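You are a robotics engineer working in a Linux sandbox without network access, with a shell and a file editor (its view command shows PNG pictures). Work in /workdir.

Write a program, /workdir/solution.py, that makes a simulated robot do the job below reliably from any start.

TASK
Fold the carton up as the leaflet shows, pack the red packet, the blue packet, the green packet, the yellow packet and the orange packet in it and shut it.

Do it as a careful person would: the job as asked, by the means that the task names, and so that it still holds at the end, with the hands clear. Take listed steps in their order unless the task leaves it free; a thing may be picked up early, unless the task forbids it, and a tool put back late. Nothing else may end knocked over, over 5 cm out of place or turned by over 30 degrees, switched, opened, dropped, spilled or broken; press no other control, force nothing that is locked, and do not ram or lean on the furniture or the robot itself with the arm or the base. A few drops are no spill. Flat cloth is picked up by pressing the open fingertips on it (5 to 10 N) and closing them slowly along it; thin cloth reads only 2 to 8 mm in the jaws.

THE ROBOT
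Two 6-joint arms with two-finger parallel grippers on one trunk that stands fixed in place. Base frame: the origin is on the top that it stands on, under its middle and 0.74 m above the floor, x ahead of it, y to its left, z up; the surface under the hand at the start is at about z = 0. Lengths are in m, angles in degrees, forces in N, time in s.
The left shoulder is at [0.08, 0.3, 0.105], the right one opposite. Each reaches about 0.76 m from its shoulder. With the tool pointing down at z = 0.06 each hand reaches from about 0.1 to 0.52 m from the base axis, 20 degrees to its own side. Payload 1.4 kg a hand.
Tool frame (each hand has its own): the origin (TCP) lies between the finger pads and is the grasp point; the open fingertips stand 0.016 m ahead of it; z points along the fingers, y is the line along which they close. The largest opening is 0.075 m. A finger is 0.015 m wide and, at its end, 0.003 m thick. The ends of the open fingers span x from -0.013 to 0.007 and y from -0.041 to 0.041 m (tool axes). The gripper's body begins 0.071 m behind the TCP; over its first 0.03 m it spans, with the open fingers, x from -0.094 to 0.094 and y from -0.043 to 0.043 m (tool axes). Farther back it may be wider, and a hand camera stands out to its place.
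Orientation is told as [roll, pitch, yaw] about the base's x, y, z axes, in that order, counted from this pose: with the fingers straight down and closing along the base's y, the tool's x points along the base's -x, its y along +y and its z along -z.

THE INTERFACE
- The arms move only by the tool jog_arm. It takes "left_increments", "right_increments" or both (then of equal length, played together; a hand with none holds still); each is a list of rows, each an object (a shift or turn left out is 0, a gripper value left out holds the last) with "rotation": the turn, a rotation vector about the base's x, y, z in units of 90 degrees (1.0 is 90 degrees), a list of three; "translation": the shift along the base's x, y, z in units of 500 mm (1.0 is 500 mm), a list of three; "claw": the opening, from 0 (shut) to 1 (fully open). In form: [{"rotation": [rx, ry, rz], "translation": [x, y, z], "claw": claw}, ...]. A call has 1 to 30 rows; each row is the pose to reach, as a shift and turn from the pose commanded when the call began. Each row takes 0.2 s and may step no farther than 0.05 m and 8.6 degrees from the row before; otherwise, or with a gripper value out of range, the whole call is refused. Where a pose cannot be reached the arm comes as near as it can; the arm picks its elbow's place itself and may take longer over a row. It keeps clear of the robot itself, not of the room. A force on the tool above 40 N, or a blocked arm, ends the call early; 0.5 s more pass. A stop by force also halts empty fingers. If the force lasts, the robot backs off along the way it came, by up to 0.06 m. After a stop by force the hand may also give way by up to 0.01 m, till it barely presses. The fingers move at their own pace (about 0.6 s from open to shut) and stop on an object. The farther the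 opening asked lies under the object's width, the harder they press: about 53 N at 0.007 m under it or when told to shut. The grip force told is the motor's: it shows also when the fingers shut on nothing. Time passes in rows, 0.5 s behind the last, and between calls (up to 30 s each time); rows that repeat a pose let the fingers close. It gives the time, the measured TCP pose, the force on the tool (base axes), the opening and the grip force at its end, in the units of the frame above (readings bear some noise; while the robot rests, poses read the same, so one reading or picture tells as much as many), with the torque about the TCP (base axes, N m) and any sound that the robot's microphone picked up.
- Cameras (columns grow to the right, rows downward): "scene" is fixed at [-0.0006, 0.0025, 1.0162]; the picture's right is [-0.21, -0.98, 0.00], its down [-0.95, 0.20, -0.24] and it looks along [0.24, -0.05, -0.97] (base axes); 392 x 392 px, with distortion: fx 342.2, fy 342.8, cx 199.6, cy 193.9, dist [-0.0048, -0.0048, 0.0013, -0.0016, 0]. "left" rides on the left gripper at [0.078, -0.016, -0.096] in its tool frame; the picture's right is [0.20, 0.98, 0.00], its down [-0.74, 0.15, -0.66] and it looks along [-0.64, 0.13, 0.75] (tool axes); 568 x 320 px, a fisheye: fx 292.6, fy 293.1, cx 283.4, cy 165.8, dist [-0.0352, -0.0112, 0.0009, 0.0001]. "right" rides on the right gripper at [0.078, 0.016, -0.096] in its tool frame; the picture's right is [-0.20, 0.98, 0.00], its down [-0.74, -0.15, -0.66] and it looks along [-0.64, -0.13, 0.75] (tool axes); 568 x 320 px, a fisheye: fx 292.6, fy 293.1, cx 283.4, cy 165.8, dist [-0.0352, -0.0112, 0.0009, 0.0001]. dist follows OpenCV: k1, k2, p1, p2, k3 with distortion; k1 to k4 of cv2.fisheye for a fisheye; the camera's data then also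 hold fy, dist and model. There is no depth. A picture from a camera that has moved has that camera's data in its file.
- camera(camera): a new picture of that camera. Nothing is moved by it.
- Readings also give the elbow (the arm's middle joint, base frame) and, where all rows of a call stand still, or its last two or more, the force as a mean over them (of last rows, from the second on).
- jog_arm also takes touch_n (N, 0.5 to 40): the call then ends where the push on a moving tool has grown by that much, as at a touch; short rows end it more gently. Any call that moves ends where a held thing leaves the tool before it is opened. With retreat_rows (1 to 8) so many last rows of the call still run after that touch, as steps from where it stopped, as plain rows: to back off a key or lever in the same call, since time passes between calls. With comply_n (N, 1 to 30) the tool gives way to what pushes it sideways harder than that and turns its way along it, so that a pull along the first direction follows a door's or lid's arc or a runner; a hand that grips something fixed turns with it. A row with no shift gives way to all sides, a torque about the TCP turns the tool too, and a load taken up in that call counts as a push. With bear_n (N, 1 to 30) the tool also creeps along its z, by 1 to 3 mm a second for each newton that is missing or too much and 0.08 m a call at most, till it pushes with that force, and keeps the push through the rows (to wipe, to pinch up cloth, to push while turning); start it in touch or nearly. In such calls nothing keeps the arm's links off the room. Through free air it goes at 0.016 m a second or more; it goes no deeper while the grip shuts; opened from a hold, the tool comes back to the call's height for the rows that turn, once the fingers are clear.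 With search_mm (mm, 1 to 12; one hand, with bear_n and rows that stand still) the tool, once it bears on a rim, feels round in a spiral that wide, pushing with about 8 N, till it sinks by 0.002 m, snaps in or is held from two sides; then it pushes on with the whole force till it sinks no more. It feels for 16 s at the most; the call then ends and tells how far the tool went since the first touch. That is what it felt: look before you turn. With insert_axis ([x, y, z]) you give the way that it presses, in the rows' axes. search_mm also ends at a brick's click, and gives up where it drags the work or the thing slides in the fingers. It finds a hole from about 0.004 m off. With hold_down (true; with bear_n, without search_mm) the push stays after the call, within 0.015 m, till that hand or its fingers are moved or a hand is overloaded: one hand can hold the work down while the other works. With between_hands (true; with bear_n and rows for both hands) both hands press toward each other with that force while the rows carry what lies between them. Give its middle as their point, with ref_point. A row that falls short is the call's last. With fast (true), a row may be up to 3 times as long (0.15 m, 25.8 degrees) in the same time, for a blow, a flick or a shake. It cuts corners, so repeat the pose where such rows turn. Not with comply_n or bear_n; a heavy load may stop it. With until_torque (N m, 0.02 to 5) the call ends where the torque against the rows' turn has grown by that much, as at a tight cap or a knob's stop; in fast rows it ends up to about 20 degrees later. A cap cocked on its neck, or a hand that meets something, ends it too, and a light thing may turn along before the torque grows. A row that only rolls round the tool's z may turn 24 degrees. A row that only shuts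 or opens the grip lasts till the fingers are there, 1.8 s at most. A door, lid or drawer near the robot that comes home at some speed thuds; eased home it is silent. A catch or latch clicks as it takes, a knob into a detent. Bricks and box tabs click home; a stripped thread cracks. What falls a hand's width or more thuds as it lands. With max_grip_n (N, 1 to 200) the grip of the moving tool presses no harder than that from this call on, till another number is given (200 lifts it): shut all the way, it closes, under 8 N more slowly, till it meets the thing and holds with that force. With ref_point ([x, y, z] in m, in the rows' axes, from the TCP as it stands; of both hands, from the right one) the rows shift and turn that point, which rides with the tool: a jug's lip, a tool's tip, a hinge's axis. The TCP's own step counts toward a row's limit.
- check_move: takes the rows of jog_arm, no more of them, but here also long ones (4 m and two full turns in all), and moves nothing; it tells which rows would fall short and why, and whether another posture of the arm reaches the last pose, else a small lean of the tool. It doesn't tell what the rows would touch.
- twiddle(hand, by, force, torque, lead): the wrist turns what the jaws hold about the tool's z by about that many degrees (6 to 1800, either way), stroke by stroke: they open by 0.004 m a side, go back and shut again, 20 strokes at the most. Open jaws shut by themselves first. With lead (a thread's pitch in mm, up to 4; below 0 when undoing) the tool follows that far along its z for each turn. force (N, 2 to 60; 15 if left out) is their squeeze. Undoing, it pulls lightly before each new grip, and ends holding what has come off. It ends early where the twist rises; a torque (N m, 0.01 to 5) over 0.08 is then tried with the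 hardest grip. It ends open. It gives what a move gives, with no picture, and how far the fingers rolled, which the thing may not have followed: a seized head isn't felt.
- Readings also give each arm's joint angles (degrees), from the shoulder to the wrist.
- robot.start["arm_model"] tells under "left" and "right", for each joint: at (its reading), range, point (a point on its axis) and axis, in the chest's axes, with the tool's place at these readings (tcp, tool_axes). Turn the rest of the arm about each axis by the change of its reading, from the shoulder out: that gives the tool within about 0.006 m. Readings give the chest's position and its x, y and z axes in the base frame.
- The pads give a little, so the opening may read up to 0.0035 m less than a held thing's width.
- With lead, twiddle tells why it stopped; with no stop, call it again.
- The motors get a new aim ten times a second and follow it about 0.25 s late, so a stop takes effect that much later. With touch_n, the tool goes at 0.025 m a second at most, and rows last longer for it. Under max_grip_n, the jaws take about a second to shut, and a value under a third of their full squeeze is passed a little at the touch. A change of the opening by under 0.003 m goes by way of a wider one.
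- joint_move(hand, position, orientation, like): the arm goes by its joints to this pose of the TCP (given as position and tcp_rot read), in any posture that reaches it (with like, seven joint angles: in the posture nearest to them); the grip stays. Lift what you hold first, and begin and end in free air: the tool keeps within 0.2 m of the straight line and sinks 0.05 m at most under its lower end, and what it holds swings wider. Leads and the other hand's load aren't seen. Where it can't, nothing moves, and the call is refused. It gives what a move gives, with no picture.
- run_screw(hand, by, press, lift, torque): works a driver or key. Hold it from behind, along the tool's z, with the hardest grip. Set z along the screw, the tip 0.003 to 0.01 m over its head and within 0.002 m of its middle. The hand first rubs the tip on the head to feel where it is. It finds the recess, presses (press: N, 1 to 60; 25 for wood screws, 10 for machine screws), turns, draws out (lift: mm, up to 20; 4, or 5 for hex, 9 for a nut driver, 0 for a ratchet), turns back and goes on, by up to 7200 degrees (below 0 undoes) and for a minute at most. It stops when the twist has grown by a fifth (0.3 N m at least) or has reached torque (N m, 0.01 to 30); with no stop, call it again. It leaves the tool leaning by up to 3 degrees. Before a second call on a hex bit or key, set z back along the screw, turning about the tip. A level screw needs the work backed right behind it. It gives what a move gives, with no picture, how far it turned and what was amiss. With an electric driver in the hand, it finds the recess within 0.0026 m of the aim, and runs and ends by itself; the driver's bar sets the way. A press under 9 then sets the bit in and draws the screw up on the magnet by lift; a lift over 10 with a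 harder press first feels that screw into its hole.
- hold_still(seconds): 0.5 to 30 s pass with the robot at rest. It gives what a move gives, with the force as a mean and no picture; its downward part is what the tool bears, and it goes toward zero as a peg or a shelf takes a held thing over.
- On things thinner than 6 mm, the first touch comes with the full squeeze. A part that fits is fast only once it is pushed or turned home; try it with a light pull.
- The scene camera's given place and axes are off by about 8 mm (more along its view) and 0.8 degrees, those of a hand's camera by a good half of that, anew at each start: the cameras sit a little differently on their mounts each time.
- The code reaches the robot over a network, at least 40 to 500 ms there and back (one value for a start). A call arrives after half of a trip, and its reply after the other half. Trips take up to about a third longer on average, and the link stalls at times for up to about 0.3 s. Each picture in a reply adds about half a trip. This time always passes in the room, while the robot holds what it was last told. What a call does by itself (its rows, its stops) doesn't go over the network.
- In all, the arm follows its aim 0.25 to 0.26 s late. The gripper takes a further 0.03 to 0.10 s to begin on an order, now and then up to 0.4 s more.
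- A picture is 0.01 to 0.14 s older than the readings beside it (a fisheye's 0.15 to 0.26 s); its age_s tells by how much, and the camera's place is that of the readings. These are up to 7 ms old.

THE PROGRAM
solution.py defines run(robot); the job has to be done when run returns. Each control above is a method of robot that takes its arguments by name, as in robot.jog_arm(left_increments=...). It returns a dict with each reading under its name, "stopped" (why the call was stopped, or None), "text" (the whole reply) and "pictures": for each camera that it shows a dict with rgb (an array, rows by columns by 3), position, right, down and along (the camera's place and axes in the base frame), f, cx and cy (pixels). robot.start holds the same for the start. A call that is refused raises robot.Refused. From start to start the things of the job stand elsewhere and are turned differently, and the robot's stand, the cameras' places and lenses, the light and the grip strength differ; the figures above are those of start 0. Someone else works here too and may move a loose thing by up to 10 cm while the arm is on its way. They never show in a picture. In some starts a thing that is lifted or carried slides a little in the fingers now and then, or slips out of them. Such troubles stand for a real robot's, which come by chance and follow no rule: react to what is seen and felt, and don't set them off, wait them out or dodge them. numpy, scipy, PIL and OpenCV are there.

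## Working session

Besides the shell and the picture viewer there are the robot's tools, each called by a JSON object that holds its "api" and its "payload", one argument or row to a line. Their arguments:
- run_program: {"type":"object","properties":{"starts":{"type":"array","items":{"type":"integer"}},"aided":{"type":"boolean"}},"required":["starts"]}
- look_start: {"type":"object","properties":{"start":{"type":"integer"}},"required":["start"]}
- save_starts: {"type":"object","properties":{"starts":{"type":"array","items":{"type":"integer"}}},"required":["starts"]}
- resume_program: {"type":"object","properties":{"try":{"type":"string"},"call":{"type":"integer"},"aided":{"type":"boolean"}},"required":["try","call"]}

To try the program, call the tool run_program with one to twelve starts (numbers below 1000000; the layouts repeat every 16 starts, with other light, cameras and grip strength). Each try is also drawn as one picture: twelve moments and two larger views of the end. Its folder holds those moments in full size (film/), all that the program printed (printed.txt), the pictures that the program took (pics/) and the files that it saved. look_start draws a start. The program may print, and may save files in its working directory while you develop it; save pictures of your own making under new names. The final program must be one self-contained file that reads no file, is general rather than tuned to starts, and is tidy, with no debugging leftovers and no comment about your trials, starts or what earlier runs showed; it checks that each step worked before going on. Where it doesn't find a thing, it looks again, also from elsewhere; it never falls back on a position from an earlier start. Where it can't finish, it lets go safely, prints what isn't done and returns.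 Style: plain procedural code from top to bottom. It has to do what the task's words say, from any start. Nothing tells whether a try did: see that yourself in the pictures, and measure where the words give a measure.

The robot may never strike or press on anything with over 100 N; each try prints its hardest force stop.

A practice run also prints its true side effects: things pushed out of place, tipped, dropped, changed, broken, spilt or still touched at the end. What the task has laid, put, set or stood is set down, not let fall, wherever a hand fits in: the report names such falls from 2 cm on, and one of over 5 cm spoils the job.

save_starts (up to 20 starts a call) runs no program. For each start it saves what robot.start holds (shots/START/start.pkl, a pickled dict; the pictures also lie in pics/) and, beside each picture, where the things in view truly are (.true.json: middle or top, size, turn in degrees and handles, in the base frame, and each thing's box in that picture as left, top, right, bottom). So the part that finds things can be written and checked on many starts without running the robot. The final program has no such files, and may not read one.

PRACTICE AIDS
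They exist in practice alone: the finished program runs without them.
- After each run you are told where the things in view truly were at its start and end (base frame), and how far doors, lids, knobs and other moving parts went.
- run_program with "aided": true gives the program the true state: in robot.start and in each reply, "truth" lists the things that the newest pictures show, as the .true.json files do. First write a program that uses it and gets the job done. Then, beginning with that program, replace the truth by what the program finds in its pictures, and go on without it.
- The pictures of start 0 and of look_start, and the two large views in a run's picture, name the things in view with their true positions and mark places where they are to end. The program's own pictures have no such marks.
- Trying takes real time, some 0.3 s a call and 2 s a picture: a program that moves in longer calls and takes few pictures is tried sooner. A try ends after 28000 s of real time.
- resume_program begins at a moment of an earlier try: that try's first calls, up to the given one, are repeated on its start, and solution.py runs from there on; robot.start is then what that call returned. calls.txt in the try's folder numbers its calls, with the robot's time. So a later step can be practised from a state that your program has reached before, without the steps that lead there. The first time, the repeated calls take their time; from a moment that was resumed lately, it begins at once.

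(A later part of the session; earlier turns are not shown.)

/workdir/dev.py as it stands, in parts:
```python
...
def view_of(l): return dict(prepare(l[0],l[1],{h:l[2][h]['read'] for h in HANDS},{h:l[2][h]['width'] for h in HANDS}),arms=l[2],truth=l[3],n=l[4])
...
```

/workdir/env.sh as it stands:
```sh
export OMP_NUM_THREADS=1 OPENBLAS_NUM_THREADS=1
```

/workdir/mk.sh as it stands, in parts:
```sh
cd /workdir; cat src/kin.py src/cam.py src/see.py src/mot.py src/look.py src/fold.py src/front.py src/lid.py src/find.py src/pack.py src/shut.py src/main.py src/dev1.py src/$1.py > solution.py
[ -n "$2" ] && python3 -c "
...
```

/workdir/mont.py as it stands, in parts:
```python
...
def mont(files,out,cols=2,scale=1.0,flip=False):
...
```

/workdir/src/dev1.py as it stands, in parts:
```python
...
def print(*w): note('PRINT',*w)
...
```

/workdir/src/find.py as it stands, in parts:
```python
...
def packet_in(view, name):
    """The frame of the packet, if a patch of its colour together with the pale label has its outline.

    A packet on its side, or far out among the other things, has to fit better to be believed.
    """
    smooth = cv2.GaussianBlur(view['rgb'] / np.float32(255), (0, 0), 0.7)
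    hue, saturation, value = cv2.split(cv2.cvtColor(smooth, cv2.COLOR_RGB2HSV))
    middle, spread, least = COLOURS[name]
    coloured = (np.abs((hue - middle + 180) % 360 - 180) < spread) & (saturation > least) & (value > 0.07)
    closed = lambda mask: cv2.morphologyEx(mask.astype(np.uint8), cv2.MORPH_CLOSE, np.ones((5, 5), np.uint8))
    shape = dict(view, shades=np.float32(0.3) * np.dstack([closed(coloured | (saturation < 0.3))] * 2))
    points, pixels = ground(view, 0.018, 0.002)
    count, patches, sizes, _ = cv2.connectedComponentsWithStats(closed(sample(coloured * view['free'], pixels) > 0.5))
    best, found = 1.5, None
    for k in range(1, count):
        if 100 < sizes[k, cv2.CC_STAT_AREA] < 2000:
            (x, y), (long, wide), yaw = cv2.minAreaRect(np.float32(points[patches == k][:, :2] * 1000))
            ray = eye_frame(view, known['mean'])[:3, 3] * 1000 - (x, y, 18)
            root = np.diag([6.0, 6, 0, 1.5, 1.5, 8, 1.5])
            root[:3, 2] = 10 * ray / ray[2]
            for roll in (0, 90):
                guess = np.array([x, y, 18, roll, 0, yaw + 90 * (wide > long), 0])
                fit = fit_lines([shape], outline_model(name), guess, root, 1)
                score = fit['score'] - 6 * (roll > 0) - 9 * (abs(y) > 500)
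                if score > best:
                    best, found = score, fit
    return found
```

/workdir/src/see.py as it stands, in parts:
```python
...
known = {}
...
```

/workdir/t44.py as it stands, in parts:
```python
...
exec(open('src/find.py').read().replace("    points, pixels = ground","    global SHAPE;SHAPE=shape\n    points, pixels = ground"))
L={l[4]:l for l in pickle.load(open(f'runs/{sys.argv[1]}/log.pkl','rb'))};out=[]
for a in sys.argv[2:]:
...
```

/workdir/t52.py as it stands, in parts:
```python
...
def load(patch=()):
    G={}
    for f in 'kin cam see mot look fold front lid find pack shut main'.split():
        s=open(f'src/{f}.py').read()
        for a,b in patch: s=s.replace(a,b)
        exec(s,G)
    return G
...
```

```bash
cd /workdir && cat src/head.py src/kin.py src/cam.py src/see.py
```

```text
"""Fold a flat carton into a box, pack five packets in it and shut its lid.

A model of the carton's panels is fitted to the hand cameras' pictures after each step. The fit tells where the carton
lies, how far each crease stands, and how the soft arms and their cameras differ from what they read.
"""
import itertools
import re

import numpy as np
import cv2
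from scipy.ndimage import gaussian_filter1d, maximum_filter, maximum_filter1d
from scipy.spatial.transform import Rotation

HANDS = ('left', 'right')
SIDE = {'left': 1.0, 'right': -1.0}

# ---------------------------------------------------------------- kinematics
DOWN = np.diag([-1.0, 1.0, -1.0])
FLANGE = np.array([[0.0, 0, 1], [0, 1, 0], [-1, 0, 0]])
WRIST_TO_TCP = np.array([0.044, 0.0, 0.1663])
UPPER, FORE, FORE_RISE, WRIST = 0.264, 0.245, 0.06, 0.074
Q_LOW = np.radians([-148, -88, -88, -88, -88, -118])
Q_HIGH = np.radians([148, 118, 85, 88, 88, 118])


def rx(a):
    c, s = np.cos(a), np.sin(a)
    return np.array([[1, 0, 0], [0, c, -s], [0, s, c]])


def ry(a):
    c, s = np.cos(a), np.sin(a)
    return np.array([[c, 0, s], [0, 1, 0], [-s, 0, c]])


def rz(a):
    c, s = np.cos(a), np.sin(a)
    return np.array([[c, -s, 0], [s, c, 0], [0, 0, 1]])


def turn(vector):
    return cv2.Rodrigues(np.asarray(vector, float))[0]


def turn_vector(R):
    return Rotation.from_matrix(R).as_rotvec()


def frame(R=np.eye(3), p=(0, 0, 0)):
    T = np.eye(4)
    T[:3, :3], T[:3, 3] = R, p
    return T


def inverse(T):
    return frame(T[:3, :3].T, -T[:3, :3].T @ T[:3, 3])


def apply(T, points):
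    return np.asarray(points, float) @ T[:3, :3].T + T[:3, 3]


def chain(hand, q):
    """The tool's frame, and a point and the axis of each joint."""
    R = rz(q[0])
    p = np.array([0.06, 0.3 * SIDE[hand], 0.105])
    points, axes = [p], [R[:, 2]]
    for link, rotation, angle, axis in (((0.02, 0, 0), ry, q[1], 1), ((0, 0, UPPER), ry, q[2], 1),
                                        ((FORE, 0, FORE_RISE), ry, q[3], 1), ((WRIST, 0, 0), rz, q[4], 2),
                                        ((0, 0, 0), rx, q[5], 0)):
        p = p + R @ link
        points.append(p)
        axes.append(R[:, axis])
        R = R @ rotation(angle)
    R = R @ FLANGE
    return frame(R, p + R @ WRIST_TO_TCP), np.array(points), np.array(axes)


def forward(hand, q):
    return chain(hand, q)[0]


def joints_for(hand, T):
    """The joint angles of a tool frame; the elbow's lies outside its range where it is too far."""
    R = T[:3, :3]
    w = T[:3, 3] - R @ WRIST_TO_TCP - (0.06, 0.3 * SIDE[hand], 0.105)
    swing = np.arctan2(w[1], w[0])
    M = rz(-swing) @ R @ FLANGE.T
    pitch = np.arctan2(-M[2, 0], M[0, 0])
    lean = np.arcsin(np.clip(M[1, 0], -1, 1))
    roll = np.arctan2(-M[1, 2], M[1, 1])
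    x = np.hypot(w[0], w[1]) - 0.02 - WRIST * np.cos(pitch)
    z = w[2] + WRIST * np.sin(pitch)
    fore = np.hypot(FORE, FORE_RISE)
    bend = np.arccos(np.clip((x * x + z * z - UPPER ** 2 - fore ** 2) / (2 * UPPER * fore), -1, 1))
    shoulder = np.arctan2(x, z) - np.arctan2(fore * np.sin(bend), UPPER + fore * np.cos(bend))
    elbow = bend - np.arctan2(FORE, FORE_RISE) if bend > 0 else -np.pi
    return np.array([swing, shoulder, elbow, pitch - shoulder - elbow, lean, roll])


def tool_read(reply, hand):
    R = Rotation.from_euler('xyz', reply[hand + '_tcp_rot'], degrees=True).as_matrix() @ DOWN
    return frame(R, reply[hand + '_position'])


# ---------------------------------------------------------------- cameras
def camera_frame(picture):
    R = np.array([picture['right'], picture['down'], picture['along']], float).T
    u, _, vt = np.linalg.svd(R)
    return frame(u @ vt, picture['position'])


def project(picture, points):
    """Pixels, in a hand's fisheye picture, of points that are given in the camera's own frame."""
    x, y, z = np.moveaxis(np.asarray(points, float), -1, 0)
    k = picture['dist']
    r = np.hypot(x, y) + 1e-12
    t = np.minimum(np.arctan2(r, z), 1.5)
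    t2 = t * t
    s = t * (1 + t2 * (k[0] + t2 * (k[1] + t2 * (k[2] + t2 * k[3])))) / r
    return np.stack([picture['cx'] + picture['f'] * x * s, picture['cy'] + picture['fy'] * y * s], -1)


def sample(image, pixels):
    pixels = np.asarray(pixels, np.float32)
    flat = pixels.reshape(-1, 2)
    width = 1024
    flat = np.vstack([flat, np.zeros((-len(flat) % width or width, 2), np.float32)]).reshape(-1, width, 2)
    out = cv2.remap(image, flat, None, cv2.INTER_LINEAR, borderMode=cv2.BORDER_CONSTANT)
    return out.reshape((-1,) + image.shape[2:])[:pixels.size // 2].reshape(pixels.shape[:-1] + image.shape[2:])


# ---------------------------------------------------------------- the carton's cut (mm; x toward the lid, z inward)
def band(start, end, width, tapered=None):
    return [(start, -width), (start, width), (end, tapered or width), (end, -(tapered or width))]


# Each panel with its parent and its corners; the first two corners lie on its crease. The base can tip on the table.
PANELS = {'base': (None, band(-66.5, 66.6, 96.5)),
          'front': ('base', band(-66.5, -111.5, 96.5)),
          'top': ('front', band(-111.5, -118.3, 93.1)),
          'inner': ('top', band(-118.3, -161.4, 93.1, 90.5)),
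          'back': ('base', band(66.6, 111.6, 96.5)),
          'lid': ('back', band(111.6, 234.6, 91.9)),
          'flap': ('lid', band(234.6, 272.6, 87.8, 75.4))}
for name, parent, corners in (
        ('side', 'base', [(-63.2, 96.5), (63.2, 96.5), (63.2, 141.6), (-63.2, 141.6)]),
        ('front ear', '{} side', [(-63.2, 99.9), (-63.2, 139.7), (-101.3, 139.7), (-121.7, 129.6), (-121.7, 99.9)]),
        ('back ear', '{} side', [(63.2, 99.9), (63.2, 139.7), (96.7, 139.7), (116.3, 129.6), (116.3, 99.9)]),
        ('wing', 'lid', [(228.9, 91.9), (117, 91.9), (120.4, 101), (131.1, 113), (146.9, 123), (159.6, 129.1),
                         (214.7, 129.1)])):
    PANELS.update({f'{hand} {name}': (parent.format(hand), np.array(corners) * (1, SIDE[hand])) for hand in HANDS})
CREASES = list(PANELS)
SLOTS = [((-59.8, 37), (-59.8, 70)), ((-59.8, -37), (-59.8, -70))]


def hinged(point, axis, degrees):
    """The turn about a line through a point given in mm."""
    R, p = turn(np.radians(degrees) * np.array(axis)), np.array(point) / 1000
    return frame(R, p - R @ p)


def placed(x, y, yaw):
    return frame(rz(np.radians(yaw)), (x, y, 0))


def heading(T):
    return np.degrees(np.arctan2(T[1, 0], T[0, 0]))


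def borders(name):
    """The starts, ends and outward normals of a panel's borders."""
    starts = np.c_[PANELS[name][1], np.zeros(len(PANELS[name][1]))]
    ends = np.roll(starts, -1, 0)
    out = np.cross(ends - starts, (0, 0, 1))
    return starts, ends, out / np.linalg.norm(out, axis=1)[:, None] * np.sign(out[0] @ (starts[0] - starts.mean(0)))


BORDERS = {name: borders(name) for name in PANELS}


def panel_frames(box, angles):
    frames = {None: box}
    for name, angle in zip(CREASES, angles):
        starts, _, out = BORDERS[name]
        frames[name] = frames[PANELS[name][0]] @ hinged(starts[0] + (0, 0, 1.5), (-out[0, 1], out[0, 0], 0), angle)
    return frames


def pieces(start, end, length=6.0):
    """A line given in mm as short pieces in m."""
    marks = np.linspace(start, end, max(2, round(np.linalg.norm(np.subtract(end, start)) / length) + 1)) / 1000
    return np.stack([marks[:-1], marks[1:]], 1)


def hidden(points, eye, frames):
    """Which of the points lie behind a panel."""
    behind = np.zeros(len(points), bool)
    for name, (starts, _, out) in BORDERS.items():
        normals = np.vstack([out, (0, 0, 1), (0, 0, -1)])
        levels = np.r_[(out * starts).sum(1) - 0.3, 2.6, -0.4] / 1000
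        near, far = (apply(inverse(frames[name]), p) @ normals.T - levels for p in (points, eye))
        share = near / (near - far + 1e-12)
        behind |= np.where(near > far, share, 0).max(1, initial=0) < np.where(near > far, 1, share).min(1, initial=1)
    return behind


def carton_lines(box, angles, eye):
    """For each panel, in its own frame, the pieces of edges and creases that show from this place."""
    frames, lines = panel_frames(box, angles), {}
    bends = dict(zip(CREASES, np.radians(angles)))
    for name, (starts, ends, out) in BORDERS.items():
        seen_from = apply(inverse(frames[name]), eye) * 1000
        if name == 'base':
            found = [pieces((*a, 3), (*b, 3)) for a, b in SLOTS]
        else:
            corner = (0, 0, 1.5) - out[0] * 1.5 * np.tan(np.clip(bends[name], 0, 2) / 2)
            found = [pieces(starts[0] + shift, ends[0] + shift) for shift in ((0, 0, 1.5) + corner, (0, 0, 0))
                     if bends[name] > 0.3]
            for a, b, normal in zip(starts[1:], ends[1:], out[1:]):
                up = (0, 0, 1.5 + np.sign(seen_from[2]) * (0.5 if normal @ (seen_from - a) > 0 else 1.5))
                if not any(parent == name and BORDERS[child][2][0] @ normal < -0.999
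                           for child, (parent, _) in PANELS.items()):
                    found.append(pieces(a + up, b + up))
        lines[name] = np.vstack(found + [np.zeros((0, 2, 3))])
    shows = ~hidden(np.vstack([apply(frames[name], line.mean(1)) for name, line in lines.items()]), eye, frames)
    parts = np.split(shows, np.cumsum([len(line) for line in lines.values()]))
    return {name: line[part] for (name, line), part in zip(lines.items(), parts)}


# ---------------------------------------------------------------- fitting lines to a picture
def edge_peaks(image, free, ends, reach, polarity):
    """Across each piece, the places and weights of the most marked steps and thin lines."""
    way = ends[:, 1] - ends[:, 0]
    across = way[:, ::-1] * (-1, 1) / (np.linalg.norm(way, axis=1)[:, None] + 1e-9)
    offsets = np.arange(-reach - 5, reach + 5.1, 0.5)
    grid = ends.mean(1)[:, None] + across[:, None] * offsets[:, None]
    profile = np.mean([sample(image, grid + way[:, None] * k) for k in np.linspace(-0.5, 0.5, 5)], 0)
    step, line = (gaussian_filter1d(profile, width, axis=1, order=order) for width, order in ((2.0, 1), (2.8, 2)))
    step -= gaussian_filter1d(profile, 8, axis=1, order=1)
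    energy = np.maximum(polarity * step[..., 0], 0) if polarity else np.sqrt((step ** 2 + (3.6 * line) ** 2).sum(2))
    clear = sample(free, grid) > 0.99
    floor = np.clip(3.5 * np.median(energy[clear]), 0.005, 0.014) if clear.any() else 1
    tops = (energy >= np.roll(energy, 1, 1)) & (energy > np.roll(energy, -1, 1)) & clear & (np.abs(offsets) <= reach)
    best = np.argsort(-energy * tops, 1)[:, :8]
    strength = np.take_along_axis(energy * tops, best, 1) ** 2
    rival = np.take_along_axis(maximum_filter1d(energy * tops, 13, 1), best, 1) ** 2
    return across, offsets[best], strength / (rival + floor ** 2), clear[:, len(offsets) // 2]


def fit_lines(views, model, mean, root, polarity=0):
    """The state near its mean whose lines lie best on the pictures' edges, with its spread and the pieces' hits.

    model(view, state) gives the visible pieces' names and a function that tells, for nearby states, their ends in the
    camera's frame. The columns of root are the ways in which the state may differ from its mean.
    """
    best = np.zeros(root.shape[1])
    unit, luck = np.eye(len(best)), np.random.default_rng(0)
    for scatter, tries in ((1.0, 60), (0.3, 20), (0.05, 1)):
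        state, parts = mean + root @ best, []
        for view in views:
            names, lines = model(view, state)
            ends = project(view, lines(state))
            shifts = np.stack([project(view, lines(state + 0.001 * column)).mean(1) for column in root.T], 2)
            shifts = (shifts - ends.mean(1)[..., None]) / 0.001
            reach = int(np.clip(2.5 * scatter * np.percentile(np.linalg.norm(shifts, axis=(1, 2)), 97), 6, 70))
            across, places, weights, clear = edge_peaks(view['shades'], view['free'], ends, reach, polarity)
            parts.append([part[clear] for part in (names, ends, (shifts * across[..., None]).sum(1), places, weights)])
        names, ends, J, places, weights = map(np.concatenate, zip(*parts))
        worth = np.clip(np.linalg.norm(ends[:, 1] - ends[:, 0], axis=1) / 5, 0.2, 1.3)
        places = places + (J @ best)[:, None]
        guesses = best + scatter * luck.normal(size=(tries, len(best))) * np.linspace(0, 1.4, tries)[:, None]
        for loose in (0.3, 0.25, 0.2, 0.15, 0.1, 0.07, 0.05, 0.03, 0.02, 0, 0, 0):
            variance = 1.2 ** 2 + (J * J).sum(1) * loose ** 2 * scatter
            near = weights * np.exp(-0.5 * (places - (guesses @ J.T)[..., None]) ** 2 / variance[:, None])
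            total = near.sum(2)
            pull = worth * total / (total + 0.25) / (5 * variance)
            sureness = (J.T * pull[:, None]) @ J + unit
            aims = (near * places).sum(2) / (total + 1e-12)
            guesses = np.linalg.solve(sureness, ((pull * aims) @ J)[..., None])[..., 0]
        hits = near.max(2) * worth
        k = np.argmax(hits.sum(1) - 0.7 * (guesses ** 2).sum(1))
        best = guesses[k]
    return dict(mean=mean + root @ best, spread=root @ np.linalg.solve(sureness[k], root.T), hits=hits[k], worth=worth,
                score=hits[k].sum() - 0.35 * worth.sum() - 0.7 * best @ best, names=names)


# ---------------------------------------------------------------- what is known of the arms and the carton
# One state, in mm and degrees: each arm's errors (six joint zeros, six joint scales, its foot's place, its tool's
# length), each camera's mount, the joints' play in the newest picture, the carton's place and its creases' angles.
ARM = {'left': np.arange(0, 16), 'right': np.arange(16, 32)}
MOUNT = {'left': np.arange(32, 38), 'right': np.arange(38, 44)}
PLAY = {'left': np.arange(44, 50), 'right': np.arange(50, 56)}
PLACE, BENDS = np.arange(56, 59), np.arange(59, 59 + len(CREASES))
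ARM_MEAN = [0, 0, -0.3, 0.6, 0, 0, -1.25, -0.55, -0.2, -0.6, -0.6, -0.7, 2, 0, -1.7, -6]
ARM_SPREAD = [0.7, 0.4, 0.6, 1.8, 1.5, 2.6, 0.3, 0.25, 0.25, 0.35, 0.4, 0.3, 8, 3.5, 1.5, 2]
MOUNT_SPREAD = [4, 4, 5, 0.5, 0.5, 0.7]
PLAY_SPREAD = [0.12, 0.15, 0.1, 0.2, 0.2, 0.35]
CAMERA_PLACE = {'left': (78.2, -16.27, -96.15), 'right': (78.2, 16.27, -96.15)}
CAMERA_TURN = {'left': (-34.35, -27.95, 74.67), 'right': (-29.5, -36.25, 96.8)}
FINGER_OUTLINE = np.array([(-24.6, 0, -10), (-3.9, 0, 16), (7.96, 0, 16), (7.96, 2.7, 16),
                           (7.96, 7.55, -10.8), (7.96, 15.57, -30)])
FINGER_SECTIONS = [(16, -4, 2.7), (-10, -24.6, 7.4), (-33, -50, 17), (-50, -94, 24), (-72, -94, 24)]
known = {}


def forget():
    known['mean'] = np.r_[ARM_MEAN * 2, np.zeros(27 + len(CREASES))]
    spreads = np.r_[ARM_SPREAD * 2, MOUNT_SPREAD * 2, PLAY_SPREAD * 2, [100] * 3, [0.05] * len(CREASES)]
    known['spread'] = np.diag(spreads ** 2)
    known['creep'] = np.array([0.01 if name == 'base' else 0.3 for name in CREASES])


def suppose(index, values, spreads):
    """Put new beliefs in place of the old ones."""
    known['spread'][index, :] = known['spread'][:, index] = 0
    known['spread'][index, index] = np.square(spreads)
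    known['mean'][index] = values


def mount(hand, error=np.zeros(6)):
    R = turn(np.radians(error[3:])) @ turn(np.radians(CAMERA_TURN[hand]))
    return frame(R, (CAMERA_PLACE[hand] + error[:3]) / 1000)


def truly(hand, q, errors):
    """Where the tool truly is at these joint readings."""
    T = forward(hand, q + np.radians(errors[:6] + errors[6:12] * (q - np.radians([-45 * SIDE[hand], 0, 20, 65, 0, 0]))))
    T[:3, 3] += (errors[12:15] + errors[15] * (T[:3, 2] + (0, 0, 1))) / 1000
    return T


def joints_to(hand, T):
    """The joint readings at which the tool truly is at this frame."""
    aim = T
    for _ in range(3):
        aim = aim @ inverse(truly(hand, joints_for(hand, aim), known['mean'][ARM[hand]])) @ T
    return joints_for(hand, aim)


def tool_seen(view, hand, state):
    return truly(hand, view['joints'][hand] + np.radians(state[PLAY[hand]]), state[ARM[hand]])


def eye_frame(view, state):
    return tool_seen(view, view['hand'], state) @ mount(view['hand'], state[MOUNT[view['hand']]])


def box_frame(state):
    return placed(*state[PLACE] / (1000, 1000, 1))


def prepare(hand, picture, joints, widths):
    """A picture with what is needed to read it."""
    logs = np.log(picture['rgb'].astype(np.float32) + 10)
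    shades = logs @ np.array([[0.25, 0.5, 0.25], [-0.9, 0.6, 0.3]], np.float32).T
    joints = {**joints, hand: joints_for(hand, camera_frame(picture) @ inverse(mount(hand)))}
    view = dict(picture, hand=hand, joints=joints, widths=widths, shades=shades)
    return dict(view, free=unmasked(view))


def unmasked(view):
    """Where in the picture neither a finger nor the lens's rim hides the room."""
    free = (cv2.blur(view['rgb'].max(2), (5, 5)) > 14).astype(np.uint8)
    to_eye = inverse(eye_frame(view, known['mean']))
    for hand in HANDS:
        T, half = to_eye @ tool_seen(view, hand, known['mean']), view['widths'][hand] * 500
        for side in (1, -1):
            rings = [[(x, side * (half + y), z) for x in (back, 8) for y in (0, thick * (1 if x > 0 else 0.6))]
                     for z, back, thick in FINGER_SECTIONS]
            for a, b in zip(rings, rings[1:]):
                corners = apply(T, np.array(a + b) / 1000)
                if (corners[:, 2] > 0.01).all():
                    cv2.fillConvexPoly(free, cv2.convexHull(project(view, corners).round().astype(np.int32)), 0)
    return cv2.erode(free, np.ones((7, 7), np.uint8), borderValue=0).astype(np.float32)


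def fit_fingers(views):
    """The outline of the open fingers tells how the camera sits on the hand."""
    hand = views[0]['hand']
    outline = FINGER_OUTLINE + (0, OPENING * 500, 0)
    fingers = outline, outline[::-1] * (1, -1, 1)
    lines = np.vstack([pieces(a, b, 2.5) for finger in fingers for a, b in zip(finger, finger[1:])])
    ends = lambda state: apply(inverse(mount(hand, state[MOUNT[hand]])), lines)
    red = [dict(view, shades=view['rgb'][..., [0, 0]] / np.float32(400), free=view['free'] * 0 + 1) for view in views]
    return fit_lines(red, lambda *_: (np.full(len(lines), 'finger'), ends),
                     known['mean'], np.linalg.cholesky(known['spread']), -1)


def fit_carton(views):
    return fit_lines(views, carton_model, known['mean'], np.linalg.cholesky(known['spread']))


def likeliest_angle(views, state, index, least):
    """The angle of one crease that fits best, whatever was expected of it."""
    column = np.eye(len(state))[index]
    fits = [fit_lines(views, carton_model, np.where(column, angle, state), 9 * column[:, None])
            for angle in range(least, 111, 20)]
    return max(fits, key=lambda fit: fit['score'])['mean'][index]


def ground(view, height, cell):
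    """A grid of points over the table and their pixels."""
    x, y = np.meshgrid(np.arange(-0.1, 0.62, cell), np.arange(-0.7, 0.7, cell))
    points = np.stack([x, y, np.full(x.shape, height)], -1)
    return points, project(view, apply(inverse(eye_frame(view, known['mean'])), points))


def blank_places(view, count=4, cell=0.004):
    """The likeliest places of the flat blank: where its outline parts lighter card from darker table."""
    points, pixels = ground(view, 0.003, cell)
    free = sample(view['free'], pixels)
    red, _, blue = np.moveaxis(sample(cv2.blur(view['rgb'], (3, 3)), pixels).astype(np.float32), -1, 0)
    free = cv2.erode(free * (red > 1.25 * blue), np.ones((3, 3), np.uint8))
    light = sample(cv2.blur(view['shades'], (3, 3)), pixels) @ np.float32([1, 2])
    light = cv2.GaussianBlur(light * free, (0, 0), 1.5) / (cv2.GaussianBlur(free, (0, 0), 1.5) + 1e-6)
    slope = np.array(np.gradient(light)[::-1]) * free
    slope = [cv2.GaussianBlur(part / (np.hypot(*slope) + 0.03), (0, 0), 1.5) for part in slope]
    yaws, size, scores = np.arange(-72, 73, 3), round(0.3 / cell), []
    for yaw in yaws:
        shape = np.zeros((2 * size + 1,) * 2, np.float32)
        for starts, _, _ in BORDERS.values():
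            panel = apply(placed(0, 0, yaw), starts)[:, :2] / 1000 / cell + size
            cv2.fillConvexPoly(shape, panel.round().astype(np.int32), 1)
        scores.append(sum(cv2.filter2D(part, -1, rim, borderType=cv2.BORDER_CONSTANT)
                          for part, rim in zip(slope, np.gradient(shape)[::-1])))
    scores = np.array(scores) * (np.hypot(points[..., 0] - 0.2, points[..., 1]) < 0.28)
    tops = np.argsort(-scores * (scores == maximum_filter(scores, (5, 9, 9))), None)[:count]
    return [(*points[row, column, :2] * 1000, yaws[k]) for k, row, column in zip(*np.unravel_index(tops, scores.shape))]


def believe(fit):
    known.update(mean=fit['mean'].copy(), spread=(fit['spread'] + fit['spread'].T) / 2)
    for hand in HANDS:
        suppose(PLAY[hand], 0, PLAY_SPREAD)


def carton_model(view, guess):
    lines = carton_lines(box_frame(guess), guess[BENDS], eye_frame(view, guess)[:3, 3])

    def ends(state):
        frames = panel_frames(inverse(eye_frame(view, state)) @ box_frame(state), state[BENDS])
        return np.vstack([apply(frames[name], line) for name, line in lines.items()])

    return np.array([name for name, line in lines.items() for _ in line]), ends
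```

```bash
cd /workdir && cat src/mot.py src/look.py
```

```text
# ---------------------------------------------------------------- moving the soft arms
STIFFNESS = np.array([80.0, 80, 80, 10, 10, 10])
SAG = np.radians([0, 0.14, 0.15, 0, 0, 0])
TIP = np.array([0.0015, 0.0, 0.016])
OPENING = 0.075
ROOM = np.eye(4)
PARKED = (260, 285, 160, -18, -22, -75)
arms = {hand: {} for hand in HANDS}
world = {}


class Trouble(Exception):
    """A step has gone wrong and may be tried again."""


class Unfinished(Exception):
    """The job cannot be finished."""


def take_reply(reply):
    world['reply'] = reply
    world['clicked'] |= 'click' in reply.get('text', '')
    for hand in HANDS:
        arms[hand].update(read=joints_for(hand, tool_read(reply, hand)), width=reply[hand + '_gripper_width'])
    return reply


def tool(hand):
    """Where the tool truly is, by the readings and the calibration."""
    return truly(hand, arms[hand]['read'], known['mean'][ARM[hand]])


def tip(hand):
    return apply(tool(hand), TIP)


def jacobian(hand, q):
    T, points, axes = chain(hand, q)
    return np.hstack([np.cross(axes, apply(T, TIP) - points), axes]).T


def friction(q):
    """How far each joint trails its aim while it moves."""
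    return np.radians([0.45, 0.55 + 0.11 * abs(5.4 + 8.1 * np.sin(q[1])), 1.07, 1.12, 1.0, 0.85])


def blend(A, B, share, R=None):
    """The tool frame part of the way along the fingertip's straight line, turned evenly or as given."""
    if R is None:
        R = turn(share * turn_vector(B[:3, :3] @ A[:3, :3].T)) @ A[:3, :3]
    return frame(R, apply(A, TIP) * (1 - share) + apply(B, TIP) * share - R @ TIP)


def joints_along(hand, A, B, count):
    """Joint angles from A to B. Where a joint's end bars the shortest turn, the hand turns as its joints allow."""
    shares = np.linspace(0, 1, count + 1)
    straight = np.linspace(joints_to(hand, A), joints_to(hand, B), count + 1)
    by_joints = [truly(hand, q, known['mean'][ARM[hand]])[:3, :3] for q in straight]
    for turns in ([None] * len(shares), by_joints):
        way = np.array([joints_to(hand, blend(A, B, share, R)) for share, R in zip(shares, turns)])
        if ((way[1:] > Q_LOW - 0.03) & (way[1:] < Q_HIGH + 0.03)).all():
            return way
    raise Trouble(f'the {hand} arm does not reach')


def apart(A, B):
    return np.linalg.norm(A[:3, 3] - B[:3, 3]), np.degrees(np.linalg.norm(turn_vector(A[:3, :3] @ B[:3, :3].T)))


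def take_over(hand):
    """Make the arm's aim known again by sending it to where it stands."""
    arm = arms[hand]
    arm.update(sent=np.clip(arm['read'], Q_LOW + 0.02, Q_HIGH - 0.02), adrift=False)
    T = forward(hand, arm['sent'])
    angles = Rotation.from_matrix(T[:3, :3] @ DOWN).as_euler('xyz', degrees=True)
    try:
        take_reply(world['robot'].joint_move(hand=hand, position=T[:3, 3].tolist(), orientation=angles.tolist()))
    except world['robot'].Refused:
        arm['adrift'] = True


def rows_needed(hand, start, end):
    """Into how many rows the way between two sets of joint angles has to be cut."""
    for parts in itertools.count(1):
        marks = [forward(hand, q) for q in np.linspace(start, end, parts + 1)]
        if np.less([apart(A, B) for A, B in zip(marks, marks[1:])], (0.045, 8.0)).all():
            return parts


def send(tracks, tries=3, **options):
    """Play rows of (joint aims, claw) for one or both hands."""
    for hand in tracks:
        if arms[hand]['adrift']:
            take_over(hand)
    rows = {hand: [] for hand in tracks}
    last = {hand: arms[hand]['sent'] for hand in tracks}
    for step in zip(*tracks.values()):
        step = {hand: (np.clip(q, Q_LOW + 0.01, Q_HIGH - 0.01), claw) for hand, (q, claw) in zip(tracks, step)}
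        parts = max(rows_needed(hand, last[hand], q) for hand, (q, _) in step.items())
        for hand, (q, claw) in step.items():
            rows[hand] += [(last[hand] + (q - last[hand]) * (i + 1) / parts, claw) for i in range(parts)]
            last[hand] = q
    count = max(map(len, rows.values()))
    for first in range(0, count, 30):
        arguments = {}
        for hand in tracks:
            start = forward(hand, arms[hand]['sent'])
            arguments[hand + '_increments'] = []
            for q, claw in rows[hand][first:first + 30]:
                T = forward(hand, q)
                arguments[hand + '_increments'].append({
                    'translation': ((T - start)[:3, 3] / 0.5).tolist(),
                    'rotation': (turn_vector(T[:3, :3] @ start[:3, :3].T) / (np.pi / 2)).tolist(),
                    'claw': float(np.clip(claw, 0, 1))})
                arms[hand]['sent'] = q
        try:
            reply = take_reply(world['robot'].jog_arm(**arguments, **options))
        except world['robot'].Refused as refusal:
            reply = dict(stopped=str(refusal), text='')
        text = reply['text']
        short = re.search(r'out of reach.*?row (\d+)', text) or re.search(r'row (\d+).*left the tool', text)
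        if reply['stopped'] or short:
            idle = {hand: [(0.75 * arm['sent'] + 0.25 * arm['read'], arm['claw'])] * count
                    for hand, arm in arms.items()}
            for hand in HANDS:
                take_over(hand)
            if short and tries and 'other arm' not in text:
                done = min(first + int(short[1]), count - 1)
                return send({hand: rows.get(hand, idle[hand])[done:] for hand in HANDS}, tries - 1, **options)
            for hand in HANDS:
                arms[hand].update(way=np.zeros(6), aim=tool(hand), force=np.zeros(6))
            raise Trouble(reply['stopped'] or 'a pose was out of reach')


def pose(T=None, claw=None, force=None, pace=0.02, rows=1, finger=0, lead=None, torque=(0, 0, 0)):
    """One stop on a hand's way; what is left out stays as it was.

    The hand bears on with force, at finger mm along its y. pace is the way per row, rows their least number, and lead
    the share of the joints' friction that the aim makes up for.
    """
    if force is not None:
        force = np.r_[force, np.cross(T[:3, 1] * finger / 1000, force) if finger else torque]
    if lead is None and T is not None:
        lead = 1.0
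    return dict(aim=T, claw=claw, force=force, pace=pace, rows=rows, lead=lead)


def move(tight=None, grip=None, **ways):
    """Lead the hands through their stops; the k-th stops of both hands are reached together."""
    tracks, planned = {hand: [] for hand in ways}, {hand: dict(arms[hand]) for hand in ways}
    ways = {hand: way if isinstance(way, list) else [way] for hand, way in ways.items()}
    for k in range(max(map(len, ways.values()))):
        stops, count = {}, 1
        for hand, way in ways.items():
            stop = dict(way[k] if k < len(way) else pose())
            if stop['force'] is None and stop['aim'] is not None:
                stop['force'] = np.zeros(6)
            stops[hand] = stop = {key: planned[hand][key] if value is None else value for key, value in stop.items()}
            far, turned = apart(planned[hand]['aim'], stop['aim'])
            count = max(count, stop['rows'], int(max(far / stop['pace'], turned / 7.0)) + 1)
        for hand, stop in stops.items():
            arm = planned[hand]
            before, *way = joints_along(hand, arm['aim'], stop['aim'], count)
            for share, q in zip(np.arange(1, count + 1) / count, way):
                force = arm['force'] * (1 - share) + np.asarray(stop['force']) * share
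                arm['way'] = np.clip(arm['way'] + (q - before) / np.radians(0.15), -1, 1)
                lead = arm['way'] * friction(q) * (arm['lead'] * (1 - share) + stop['lead'] * share)
                aim = q + lead - SAG + jacobian(hand, q).T @ force / STIFFNESS
                tracks[hand].append((aim, arm['claw'] + (stop['claw'] - arm['claw']) * share))
                before = q
            arm.update(aim=stop['aim'], claw=stop['claw'], lead=stop['lead'], force=np.asarray(stop['force'], float))
    for hand, track in tracks.items():
        track.append(track[-1])
        arms[hand].update(planned[hand])
    send(tracks, **({'max_grip_n': grip} if grip else {}))
    if tight:
        settle(list(ways), tight)


def settle(hands, tolerance):
    """Take out what friction has left between the free hands and their aims."""
    for _ in range(3):
        tracks = {}
        for hand in hands:
            arm = arms[hand]
            if not arm['force'].any() and astray(hand) > tolerance:
                q = joints_to(hand, arm['aim'])
                miss = np.clip(q - arm['read'], -0.03, 0.03)
                counts = np.abs(miss) * np.linalg.norm(jacobian(hand, q)[:3], axis=0) > 0.4 * tolerance
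                onward = np.sign(miss) * (arm['sent'] - arm['read']) > 0.4 * friction(q)
                aim = np.where(onward, arm['sent'] + miss, q + np.sign(miss) * friction(q) * 0.9)
                arm['way'] = np.where(counts, np.sign(miss), arm['way'])
                tracks[hand] = [(np.where(counts, aim, arm['sent']), arm['claw'])]
        if not tracks:
            return
        send(tracks)


def astray(hand):
    """How far the fingertip is from its aim."""
    return np.linalg.norm(tip(hand) - apply(arms[hand]['aim'], TIP))


def other(hand):
    return 'left' if hand == 'right' else 'right'


def cos_sin(degrees):
    return np.cos(np.radians(degrees)), np.sin(np.radians(degrees))


def spot(site, hand, x, y, z, lean=0, pitch=-10, yaw=0, finger=0):
    """A tool frame from its fingertip in mm; y, lean and finger count toward the hand's own side."""
    s = SIDE[hand]
    for eased in range(0, 30, 2):
        R = site[:3, :3] @ rz(np.radians(s * yaw)) @ rx(np.radians(-s * lean)) @ ry(np.radians(pitch - eased)) @ DOWN
        T = frame(R, apply(site, np.array([x, s * y, z]) / 1000) - R @ (TIP + [0, s * finger / 1000, 0]))
        if joints_for(hand, T)[3] < np.radians(80):
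            break
    return T


def toward(site, hand, x, y, z):
    return site[:3, :3] @ (x, SIDE[hand] * y, z)


def above(T, height=0.065, claw=None):
    return pose(frame(p=(0, 0, max(0, height - apply(T, TIP)[2]))) @ T, claw, pace=0.035)


def raised(hand, height=0.065):
    return [pose(force=(0, 0, 0), rows=2)] * bool(arms[hand]['force'].any()) + [above(arms[hand]['aim'], height)]


def rest(seconds):
    take_reply(world['robot'].hold_still(seconds=seconds))


def parked(hand):
    return pose(spot(ROOM, hand, *PARKED), pace=0.04)


def begin(robot):
    forget()
    world.update({'robot': robot, 'clicked': False, 'packets': {}, 'packer': 'left', 'set down': None})
    take_reply(robot.hold_still(seconds=0.5))
    for hand, arm in arms.items():
        arm.update(sent=arm['read'], aim=tool(hand), way=np.zeros(6), force=np.zeros(6), lead=1.0, adrift=False,
                   claw=np.clip(arm['width'] / OPENING, 0, 1))


def let_go():
    """Take the load off both hands, open them a little and lift them clear."""
    for hand, arm in arms.items():
        try:
            here, claw = tool(hand), min(1, arm['width'] / OPENING + 0.2)
            move(grip=200, **{hand: [pose(here, lead=0, rows=2), pose(claw=claw, rows=3), above(here, 0.085)]})
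        except Trouble as trouble:
            print('While letting go:', trouble)


# ---------------------------------------------------------------- looking at the carton
# Fingertip x, y, z, lean, pitch and yaw of a hand whose camera sees the middle of the table.
OVERVIEWS = [(203, 95, 124, 0, -4, -75), (340, 130, 114, 0, 0, -100), (190, 120, 120, 5, -8, -35)]
FAR_VIEWS = [(200, 140, 155, -3, -17, -60), (310, 120, 135, 0, -22, -110), (230, 105, 130, 0, -22, -85)]
CLOSE_VIEWS = [(320, 100, 75, 25, -5, -45), (250, 50, 70, 55, -5, 0),
               (170, 70, 75, 25, -22, -8), (187, 96, 65, -8, -10, -13)]


def carton():
    return box_frame(known['mean'])


def bend(name):
    return known['mean'][BENDS[CREASES.index(name)]]


def expect(name, angle, spread=6.0):
    suppose([BENDS[CREASES.index(name)]], angle, spread)
    known['creep'][CREASES.index(name)] = min(2, 0.6 * spread)


def expect_at(box, spread=8.0):
    suppose(PLACE, (*box[:2, 3] * 1000, heading(box)), (spread, spread, spread / 2))


def take_view(hand):
    picture = world['robot'].camera(camera=hand)['pictures'][hand]
    return prepare(hand, picture, *({name: arms[name][key] for name in HANDS} for key in ('read', 'width')))


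def share_found(fit, names=tuple(PANELS)):
    chosen = np.isin(fit['names'], names)
    return fit['hits'][chosen].sum() / (fit['worth'][chosen].sum() + 1)


def best_fit(views, index, choices, spreads, fitter=fit_carton):
    """The best of the fits that start from each of these beliefs."""
    fits = []
    for choice in choices:
        before = {key: value.copy() for key, value in known.items()}
        suppose(index, choice, spreads)
        fits.append(fitter(views))
        known.update(before)
    return max(fits, key=lambda fit: fit['score'])


def fit_shapes(views, shapes):
    if not shapes:
        return fit_carton(views)
    index = BENDS[[CREASES.index(name) for name in shapes]]
    fit = best_fit(views, index, zip(*shapes.values()), 8)
    suppose(index, fit['mean'][index], 5)
    return fit


def look(hands, doubts=(), shapes=None, touched=True):
    """Bring the beliefs in line with new pictures, and tell whether they fit.

    All angles are tried for the creases in doubt; shapes gives sets of angles to try for a chain of creases.
    """
    views = [take_view(hand) for hand in hands]
    loose = np.r_[PLACE, BENDS, ARM[hands[0]][12:15]]
    drift = np.r_[5, 5, 2, known['creep']] * (1 if touched else 0.05)
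    known['spread'][loose, loose] += np.r_[drift, [0.4] * 3] ** 2
    fit = fit_shapes(views, shapes)
    if share_found(fit) < 0.42:
        around = [(x, y, 0) for x in range(-90, 91, 45) for y in range(-90, 91, 45)]
        fit = best_fit(views, PLACE, known['mean'][PLACE] + around, (18, 18, 9))
        if share_found(fit) < 0.36:
            return False
        suppose(PLACE, fit['mean'][PLACE], (4, 4, 2))
        fit = fit_shapes(views, shapes)
    for name in doubts:
        index = BENDS[CREASES.index(name)]
        angle = likeliest_angle(views, fit['mean'], index, -40 if 'ear' in name else 0)
        if abs(angle - fit['mean'][index]) > 4:
            rival = best_fit(views, [index], [angle], 4)
            if rival['score'] > fit['score'] + 1:
                fit = rival
                suppose([index], fit['mean'][index], 4)
    believe(fit)
    return True


def go_look(hand, place, claw=0, site=ROOM):
    """Bring a hand's camera to a place and park the other hand. Tells whether they got there."""
    try:
        move(**{hand: pose(spot(site, hand, *place), claw, pace=0.04), other(hand): parked(other(hand))})
    except Trouble as trouble:
        print('Going to look:', trouble)
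        let_go()
        return False
    return True


def inspect(hand, doubts=(), shapes=None, first=0):
    viewers, places = ((hand, other(hand)), OVERVIEWS) if carton()[1, 0] > -0.7 else (['left'], FAR_VIEWS)
    for viewer, place in 2 * list(itertools.product(viewers, places[first:] + places[:first])):
        if go_look(viewer, place) and look([viewer, other(viewer)], doubts, shapes):
            return
    raise Unfinished('the carton is not to be seen')


def learn_mount(hand, views):
    index, spreads = MOUNT[hand][:3], MOUNT_SPREAD[:3]
    fit = views and best_fit(views, index, itertools.product((-7, 7), repeat=3), spreads, fit_fingers)
    if not fit or share_found(fit, ['finger']) < 0.5:
        raise Unfinished(f'the {hand} camera does not show its fingers')
    suppose(index, fit['mean'][index], spreads)
    believe(fit_fingers(views))


def find_carton():
    """Find the flat blank, and learn from it and from the fingers how the cameras and the joints truly lie."""
    found = False
    for hand in HANDS:
        views = [take_view(hand) for place in OVERVIEWS if go_look(hand, place, 1)]
        learn_mount(hand, views)
        for view in views:
            view['free'] = unmasked(view)
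            fit = fit_carton([view]) if found else None
            if not found or share_found(fit) < 0.5:
                fit = best_fit([view], PLACE, blank_places(view), (15, 15, 4))
            if share_found(fit) > 0.5:
                believe(fit)
                found = True
    if not found:
        raise Unfinished('the blank is not to be seen')


def calibrate():
    for hand in HANDS:
        for place in CLOSE_VIEWS:
            go_look(hand, place)
            look([hand], touched=False)


def attempt(what, step, check, tries=4):
    """Do a step, and again as long as its check tells that it has not worked."""
    for _ in range(tries):
        try:
            step()
        except Trouble as trouble:
            print(f'{what}: {trouble}')
            let_go()
        if check():
            return
    raise Unfinished(what + ' did not work')


def bent(hand, least, name, *doubts, first=0):
    """Look, and tell whether this crease stands at this angle at least."""
    inspect(hand, sorted((name, *doubts), key=CREASES.index), first=first)
    return bend(name) >= least
```

```bash
cd /workdir && . ./env.sh && cat dev.py && cat src/dev1.py && cat > t70.py <<'E'
from dev import *
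exec(open('src/find.py').read().replace("    points, pixels = ground","    global SHAPE,COL;SHAPE=shape;COL=coloured\n    points, pixels = ground").replace("                if score > best:","                print(k,sizes[k,4],roll,round(score,1),fit['mean'].round(0))\n                if score > best:"))
L={l[4]:l for l in pickle.load(open(f'runs/{sys.argv[1]}/log.pkl','rb'))};out=[]
for a in sys.argv[2:]:
    n,name=a.split(':');l=L[int(n)];known.update(pickle.loads(l[5])[0]);v=view_of(l);print(a);f=packet_in(v,name)
    out.append(v['rgb'][::-1,::-1,::-1].copy())
    out.append(np.dstack([(SHAPE['shades'][::-1,::-1,0]*300+v['free'][::-1,::-1]*60+COL[::-1,::-1]*c).astype(np.uint8) for c in (0,0,100)]))
mont(out,'v/m.png',2)
E
python3 t70.py 080_start307 374:orange 376:orange 402:orange 368:yellow
```

```text
import pickle,sys,os,glob,json
for f in ('kin','cam'): exec(open(f'/workdir/src/{f}.py').read())
from mont import mont
np.set_printoptions(precision=2,suppress=True,linewidth=170)
def rect(pic,C,s=2.5,z=0.003,xr=(-0.2,0.3),yr=(-0.17,0.17)):
    X,Y=np.meshgrid(np.arange(xr[0],xr[1],0.001/s),np.arange(yr[1],yr[0],-0.001/s))
    P=np.stack([X,Y,X*0+z],-1)
    return sample(np.ascontiguousarray(pic['rgb'][...,::-1]),project(pic,apply(inverse(C),P)))
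import time,copy
from tr import truth
exec(open('/workdir/src/see.py').read())
forget();KNOWN0=copy.deepcopy(known)
def views(run):
    L=pickle.load(open(f'runs/{run}/log.pkl','rb'))
    return [dict(prepare(l[0],l[1],{h:l[2][h]['read'] for h in HANDS},{h:l[2][h].get('width',l[2][h]['claw']*.075) for h in HANDS}),arms=l[2],truth=l[3],n=l[4]) for l in L if l[0] in HANDS]
OPENING=.075
def drawn(view,fit,s=1,text=''):
    v=cv2.resize(view['rgb'][...,::-1],None,fx=s,fy=s,interpolation=cv2.INTER_CUBIC)
    for e,h,w in zip(fit['ends'],fit['hits'],fit['worth']):
        if w>0: cv2.circle(v,tuple(((e.mean(0)+.5)*s-.5).round().astype(int)),1,(0,160,0) if h>.4*w else (255,0,0),-1)
    v=v[::-1,::-1].copy();cv2.putText(v,text,(4,14),0,.5,(0,255,255),1);return v
CEN={'carton':(0,0),'carton lid':(173.1,0),'carton lid flap':(252.7,0),'carton back wall':(89.1,0),'carton front wall':(-89,0),'carton wall top':(-114.9,0),'carton inner wall':(-140.9,0)}
for h in HANDS: CEN.update({f'carton {h} {n}':(x,y*SIDE[h]) for n,x,y in (('side',0,119),('back ear',88.5,119.7),('front ear',-92.3,119.7),('lid wing',175.7,108.7))})
def true_place(T):
    from scipy.optimize import least_squares
    K=[k for k in CEN if k in T];f=lambda x:np.concatenate([apply(placed(x[0],x[1],x[2]),(*CEN[k],0))[:2]-np.array(T[k]['centre'][:2])*1000 for k in K])
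    c=T['carton'];r=least_squares(f,[c['centre'][0]*1000,c['centre'][1]*1000,c['yaw']+90]);return r.x
def view_of(l): return dict(prepare(l[0],l[1],{h:l[2][h]['read'] for h in HANDS},{h:l[2][h]['width'] for h in HANDS}),arms=l[2],truth=l[3],n=l[4])
def drawn_all(V,fit,s=1):
    cut=np.cumsum([len(e) for e in fit['ends']])
    return [drawn(v,dict(ends=e,hits=h,worth=w),s,str(v['n'])+v['hand']) for v,e,h,w in zip(V,fit['ends'],np.split(fit['hits'],cut),np.split(fit['worth'],cut))]

import pickle, time, sys, base64
np.set_printoptions(precision=1,suppress=True,linewidth=170)
LOG=[]; TRUE={}; STATES={}; NOTES=open('notes.txt','w'); RESUME=None
def note(*w): NOTES.write(' '.join(map(str,w))+'\n');NOTES.flush()
import builtins
def print(*w): note('PRINT',*w)
class Spy:
    def __init__(s,r): s.r=r; s.Refused=r.Refused; s.start=r.start; s.n=0
    def __getattr__(s,name):
        def call(**kw):
            if 'aim' in arms['left']: STATES[s.n]=pickle.dumps((known,{k:v for k,v in world.items() if k not in('robot','reply')},CLAW))
            r=getattr(s.r,name)(**kw); s.n+=1; CLAW.update({h:kw[h+'_increments'][-1]['claw'] for h in HANDS if h+'_increments' in kw})
            for t in r.get('truth',[]): TRUE[t['name'].replace('carton ','')]=dict(t,n=s.n)
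            if name=='camera': LOG.append((kw['camera'],r['pictures'][kw['camera']],{h:dict(a) for h,a in arms.items()},dict(TRUE),s.n,STATES[s.n-1]))
            for l in r['text'].split('\n'):
                if l and not l.startswith(('left_','right_','chest','clock','taken')) and not re.search('joints allow|stops so far',l): note('   !',s.n,name,re.sub('approached as far as the arm can: |; the commanded.*|; shor.*','',l))
            return r
        return call
CLAW={}
SHORT={'left side':'LS','right side':'RS','left front ear':'LF','right front ear':'RF','left back ear':'LB','right back ear':'RB','front wall':'F','wall top':'T','inner wall':'I','back wall':'B','lid':'L','lid flap':'P','left lid wing':'LW','right lid wing':'RW'}
MINE=dict(zip(CREASES,'X F T I B L P LS RS LF RF LB RB LW RW'.split()))
def restore(k,w):
    world.update(w)
    if 'creep' not in k:
        k=dict(mean=np.insert(k['mean'],59,0),spread=np.insert(np.insert(k['spread'],59,0,0),59,0,1));k['spread'][59,59]=1e-4;world['latched']=bool(w['locked'])
        k['creep']=np.where((abs(k['mean'][BENDS])>1)&~np.isin(CREASES,w['locked']),2,.3);k['creep'][0]=.01
    known.update(k)
def true_box():
    if 'carton' not in TRUE: return carton()
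    c=TRUE['carton'];return placed(*c['centre'][:2],c['yaw']+90)
LAST={};I=lambda v:','.join('%d'%x for x in np.round(v))
def say(label='',hands=HANDS):
    n=world['robot'].n;B=inverse(true_box());r=world['reply'];out=[]
    if 'carton' in TRUE:
        c=TRUE['carton'];now={'box':I([*(np.array(c['centre'])*1000),c['yaw']+90,c['tilt']]),**{SHORT[k]:'%d'%round(t['now']) for k,t in sorted(TRUE.items()) if k in SHORT}}
        now.update({k[:3]:I([*(np.array(t['centre'])*1000),t['yaw'],t['tilt']]) for k,t in TRUE.items() if k.endswith('packet') and 'centre' in t})
        out=['%s=%s'%(k,v) for k,v in now.items() if LAST.get(k,'0')!=v];LAST.update(now)
    note(n,label,*out,*['| %s %s e%s f%s w%.0f/%.0f'%(h[0],I(apply(B,tip(h))*1000),I(B[:3,:3]@(tip(h)-apply(arms[h]['aim'],TIP))*1000),I(B[:3,:3]@r[h+'_ft_force']),r[h+'_gripper_width']*1000,r.get(h+'_gripper_force',0)) for h in hands])
def snap(*cams):
    for cam in cams: world['robot'].camera(camera=cam)
_move,_rest,_look,_believe=move,rest,look,believe
def move(**k):
    label=sys._getframe(1).f_code.co_name
    try: _move(**k)
    finally:
        if label!='go_look': say(label,[h for h in HANDS if h in k])
def rest(t): _rest(t);say('rest',())
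def believe(fit): _believe(fit);LAST['fit']=fit
def look(hand,doubts=(),shapes=None,**k):
    t=time.process_time();ok=_look(hand,doubts,shapes,**k);out=[];doubts=[*doubts,*(shapes or ())]
    if 'carton' in TRUE:
        c=TRUE['carton'];out=['err',I(known['mean'][PLACE]-[c['centre'][0]*1000,c['centre'][1]*1000,(c['yaw']+270)%360-180])]
    T={SHORT[k]:t['now'] for k,t in TRUE.items() if k in SHORT and t['n']>=world['robot'].n-1}
    out+=['%s=%d'%(k,round(bend(n)))+('(%+d)'%round(bend(n)-T[k]) if k in T else '') for n,k in MINE.items() if n in doubts or abs(bend(n)-T.get(k,bend(n)))>4]
    note(world['robot'].n,'LOOK',hand[0][0],'%.2f'%share_found(LAST['fit']) if ok else 'LOST',I(known['mean'][PLACE]),*out,'%.0fs'%(time.process_time()-t));return ok
_packet_in=packet_in
def packet_in(view,name):
    f=_packet_in(view,name);t=TRUE.get(name+' packet')
    if f: note(world['robot'].n,'SEES',name,'%.2f %d'%(share_found(f,[name]),f['score']),I(f['mean']),*(['err',I([*(f['mean'][:3]-np.array(t['centre'])*1000),(f['mean'][5]-t['yaw']+90)%180-90])] if t and 'centre' in t else []))
    else: note(world['robot'].n,'SEES no',name)
    return f
_run,_begin=run,begin
def begin(robot): pass
def main(): _run(None)
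def run(robot):
    _begin(Spy(robot))
    for t in robot.start.get('truth',[]): TRUE.setdefault(t['name'].replace('carton ',''),dict(t,n=0))
    if RESUME:
        k,w,c=pickle.loads(base64.b64decode(RESUME[1]));restore(k,w);world['robot'].n+=RESUME[0]
        for h in HANDS: take_over(h);arms[h].update(aim=tool(h),claw=c[h])
    try: main()
    except (Trouble,Unfinished) as e: note('TROUBLE',e)
    finally: pickle.dump(LOG,open('log.pkl','wb'));world['robot'].hold_still(seconds=.5);pickle.dump(STATES,open('states.pkl','wb'))
374:orange
1 389 0 13.9 [ 277. -367.   10.   -0.   -0.  147.   -1.]
1 389 90 -3.0 [ 267. -358.   18.   90.    0.  146.   -0.]
376:orange
402:orange
368:yellow
1 165 0 3.5 [201. -35.  18.   0.  -0. 181.  -1.]
1 165 90 -3.5 [200. -33.  28.  90.  -0. 181.   1.]
```

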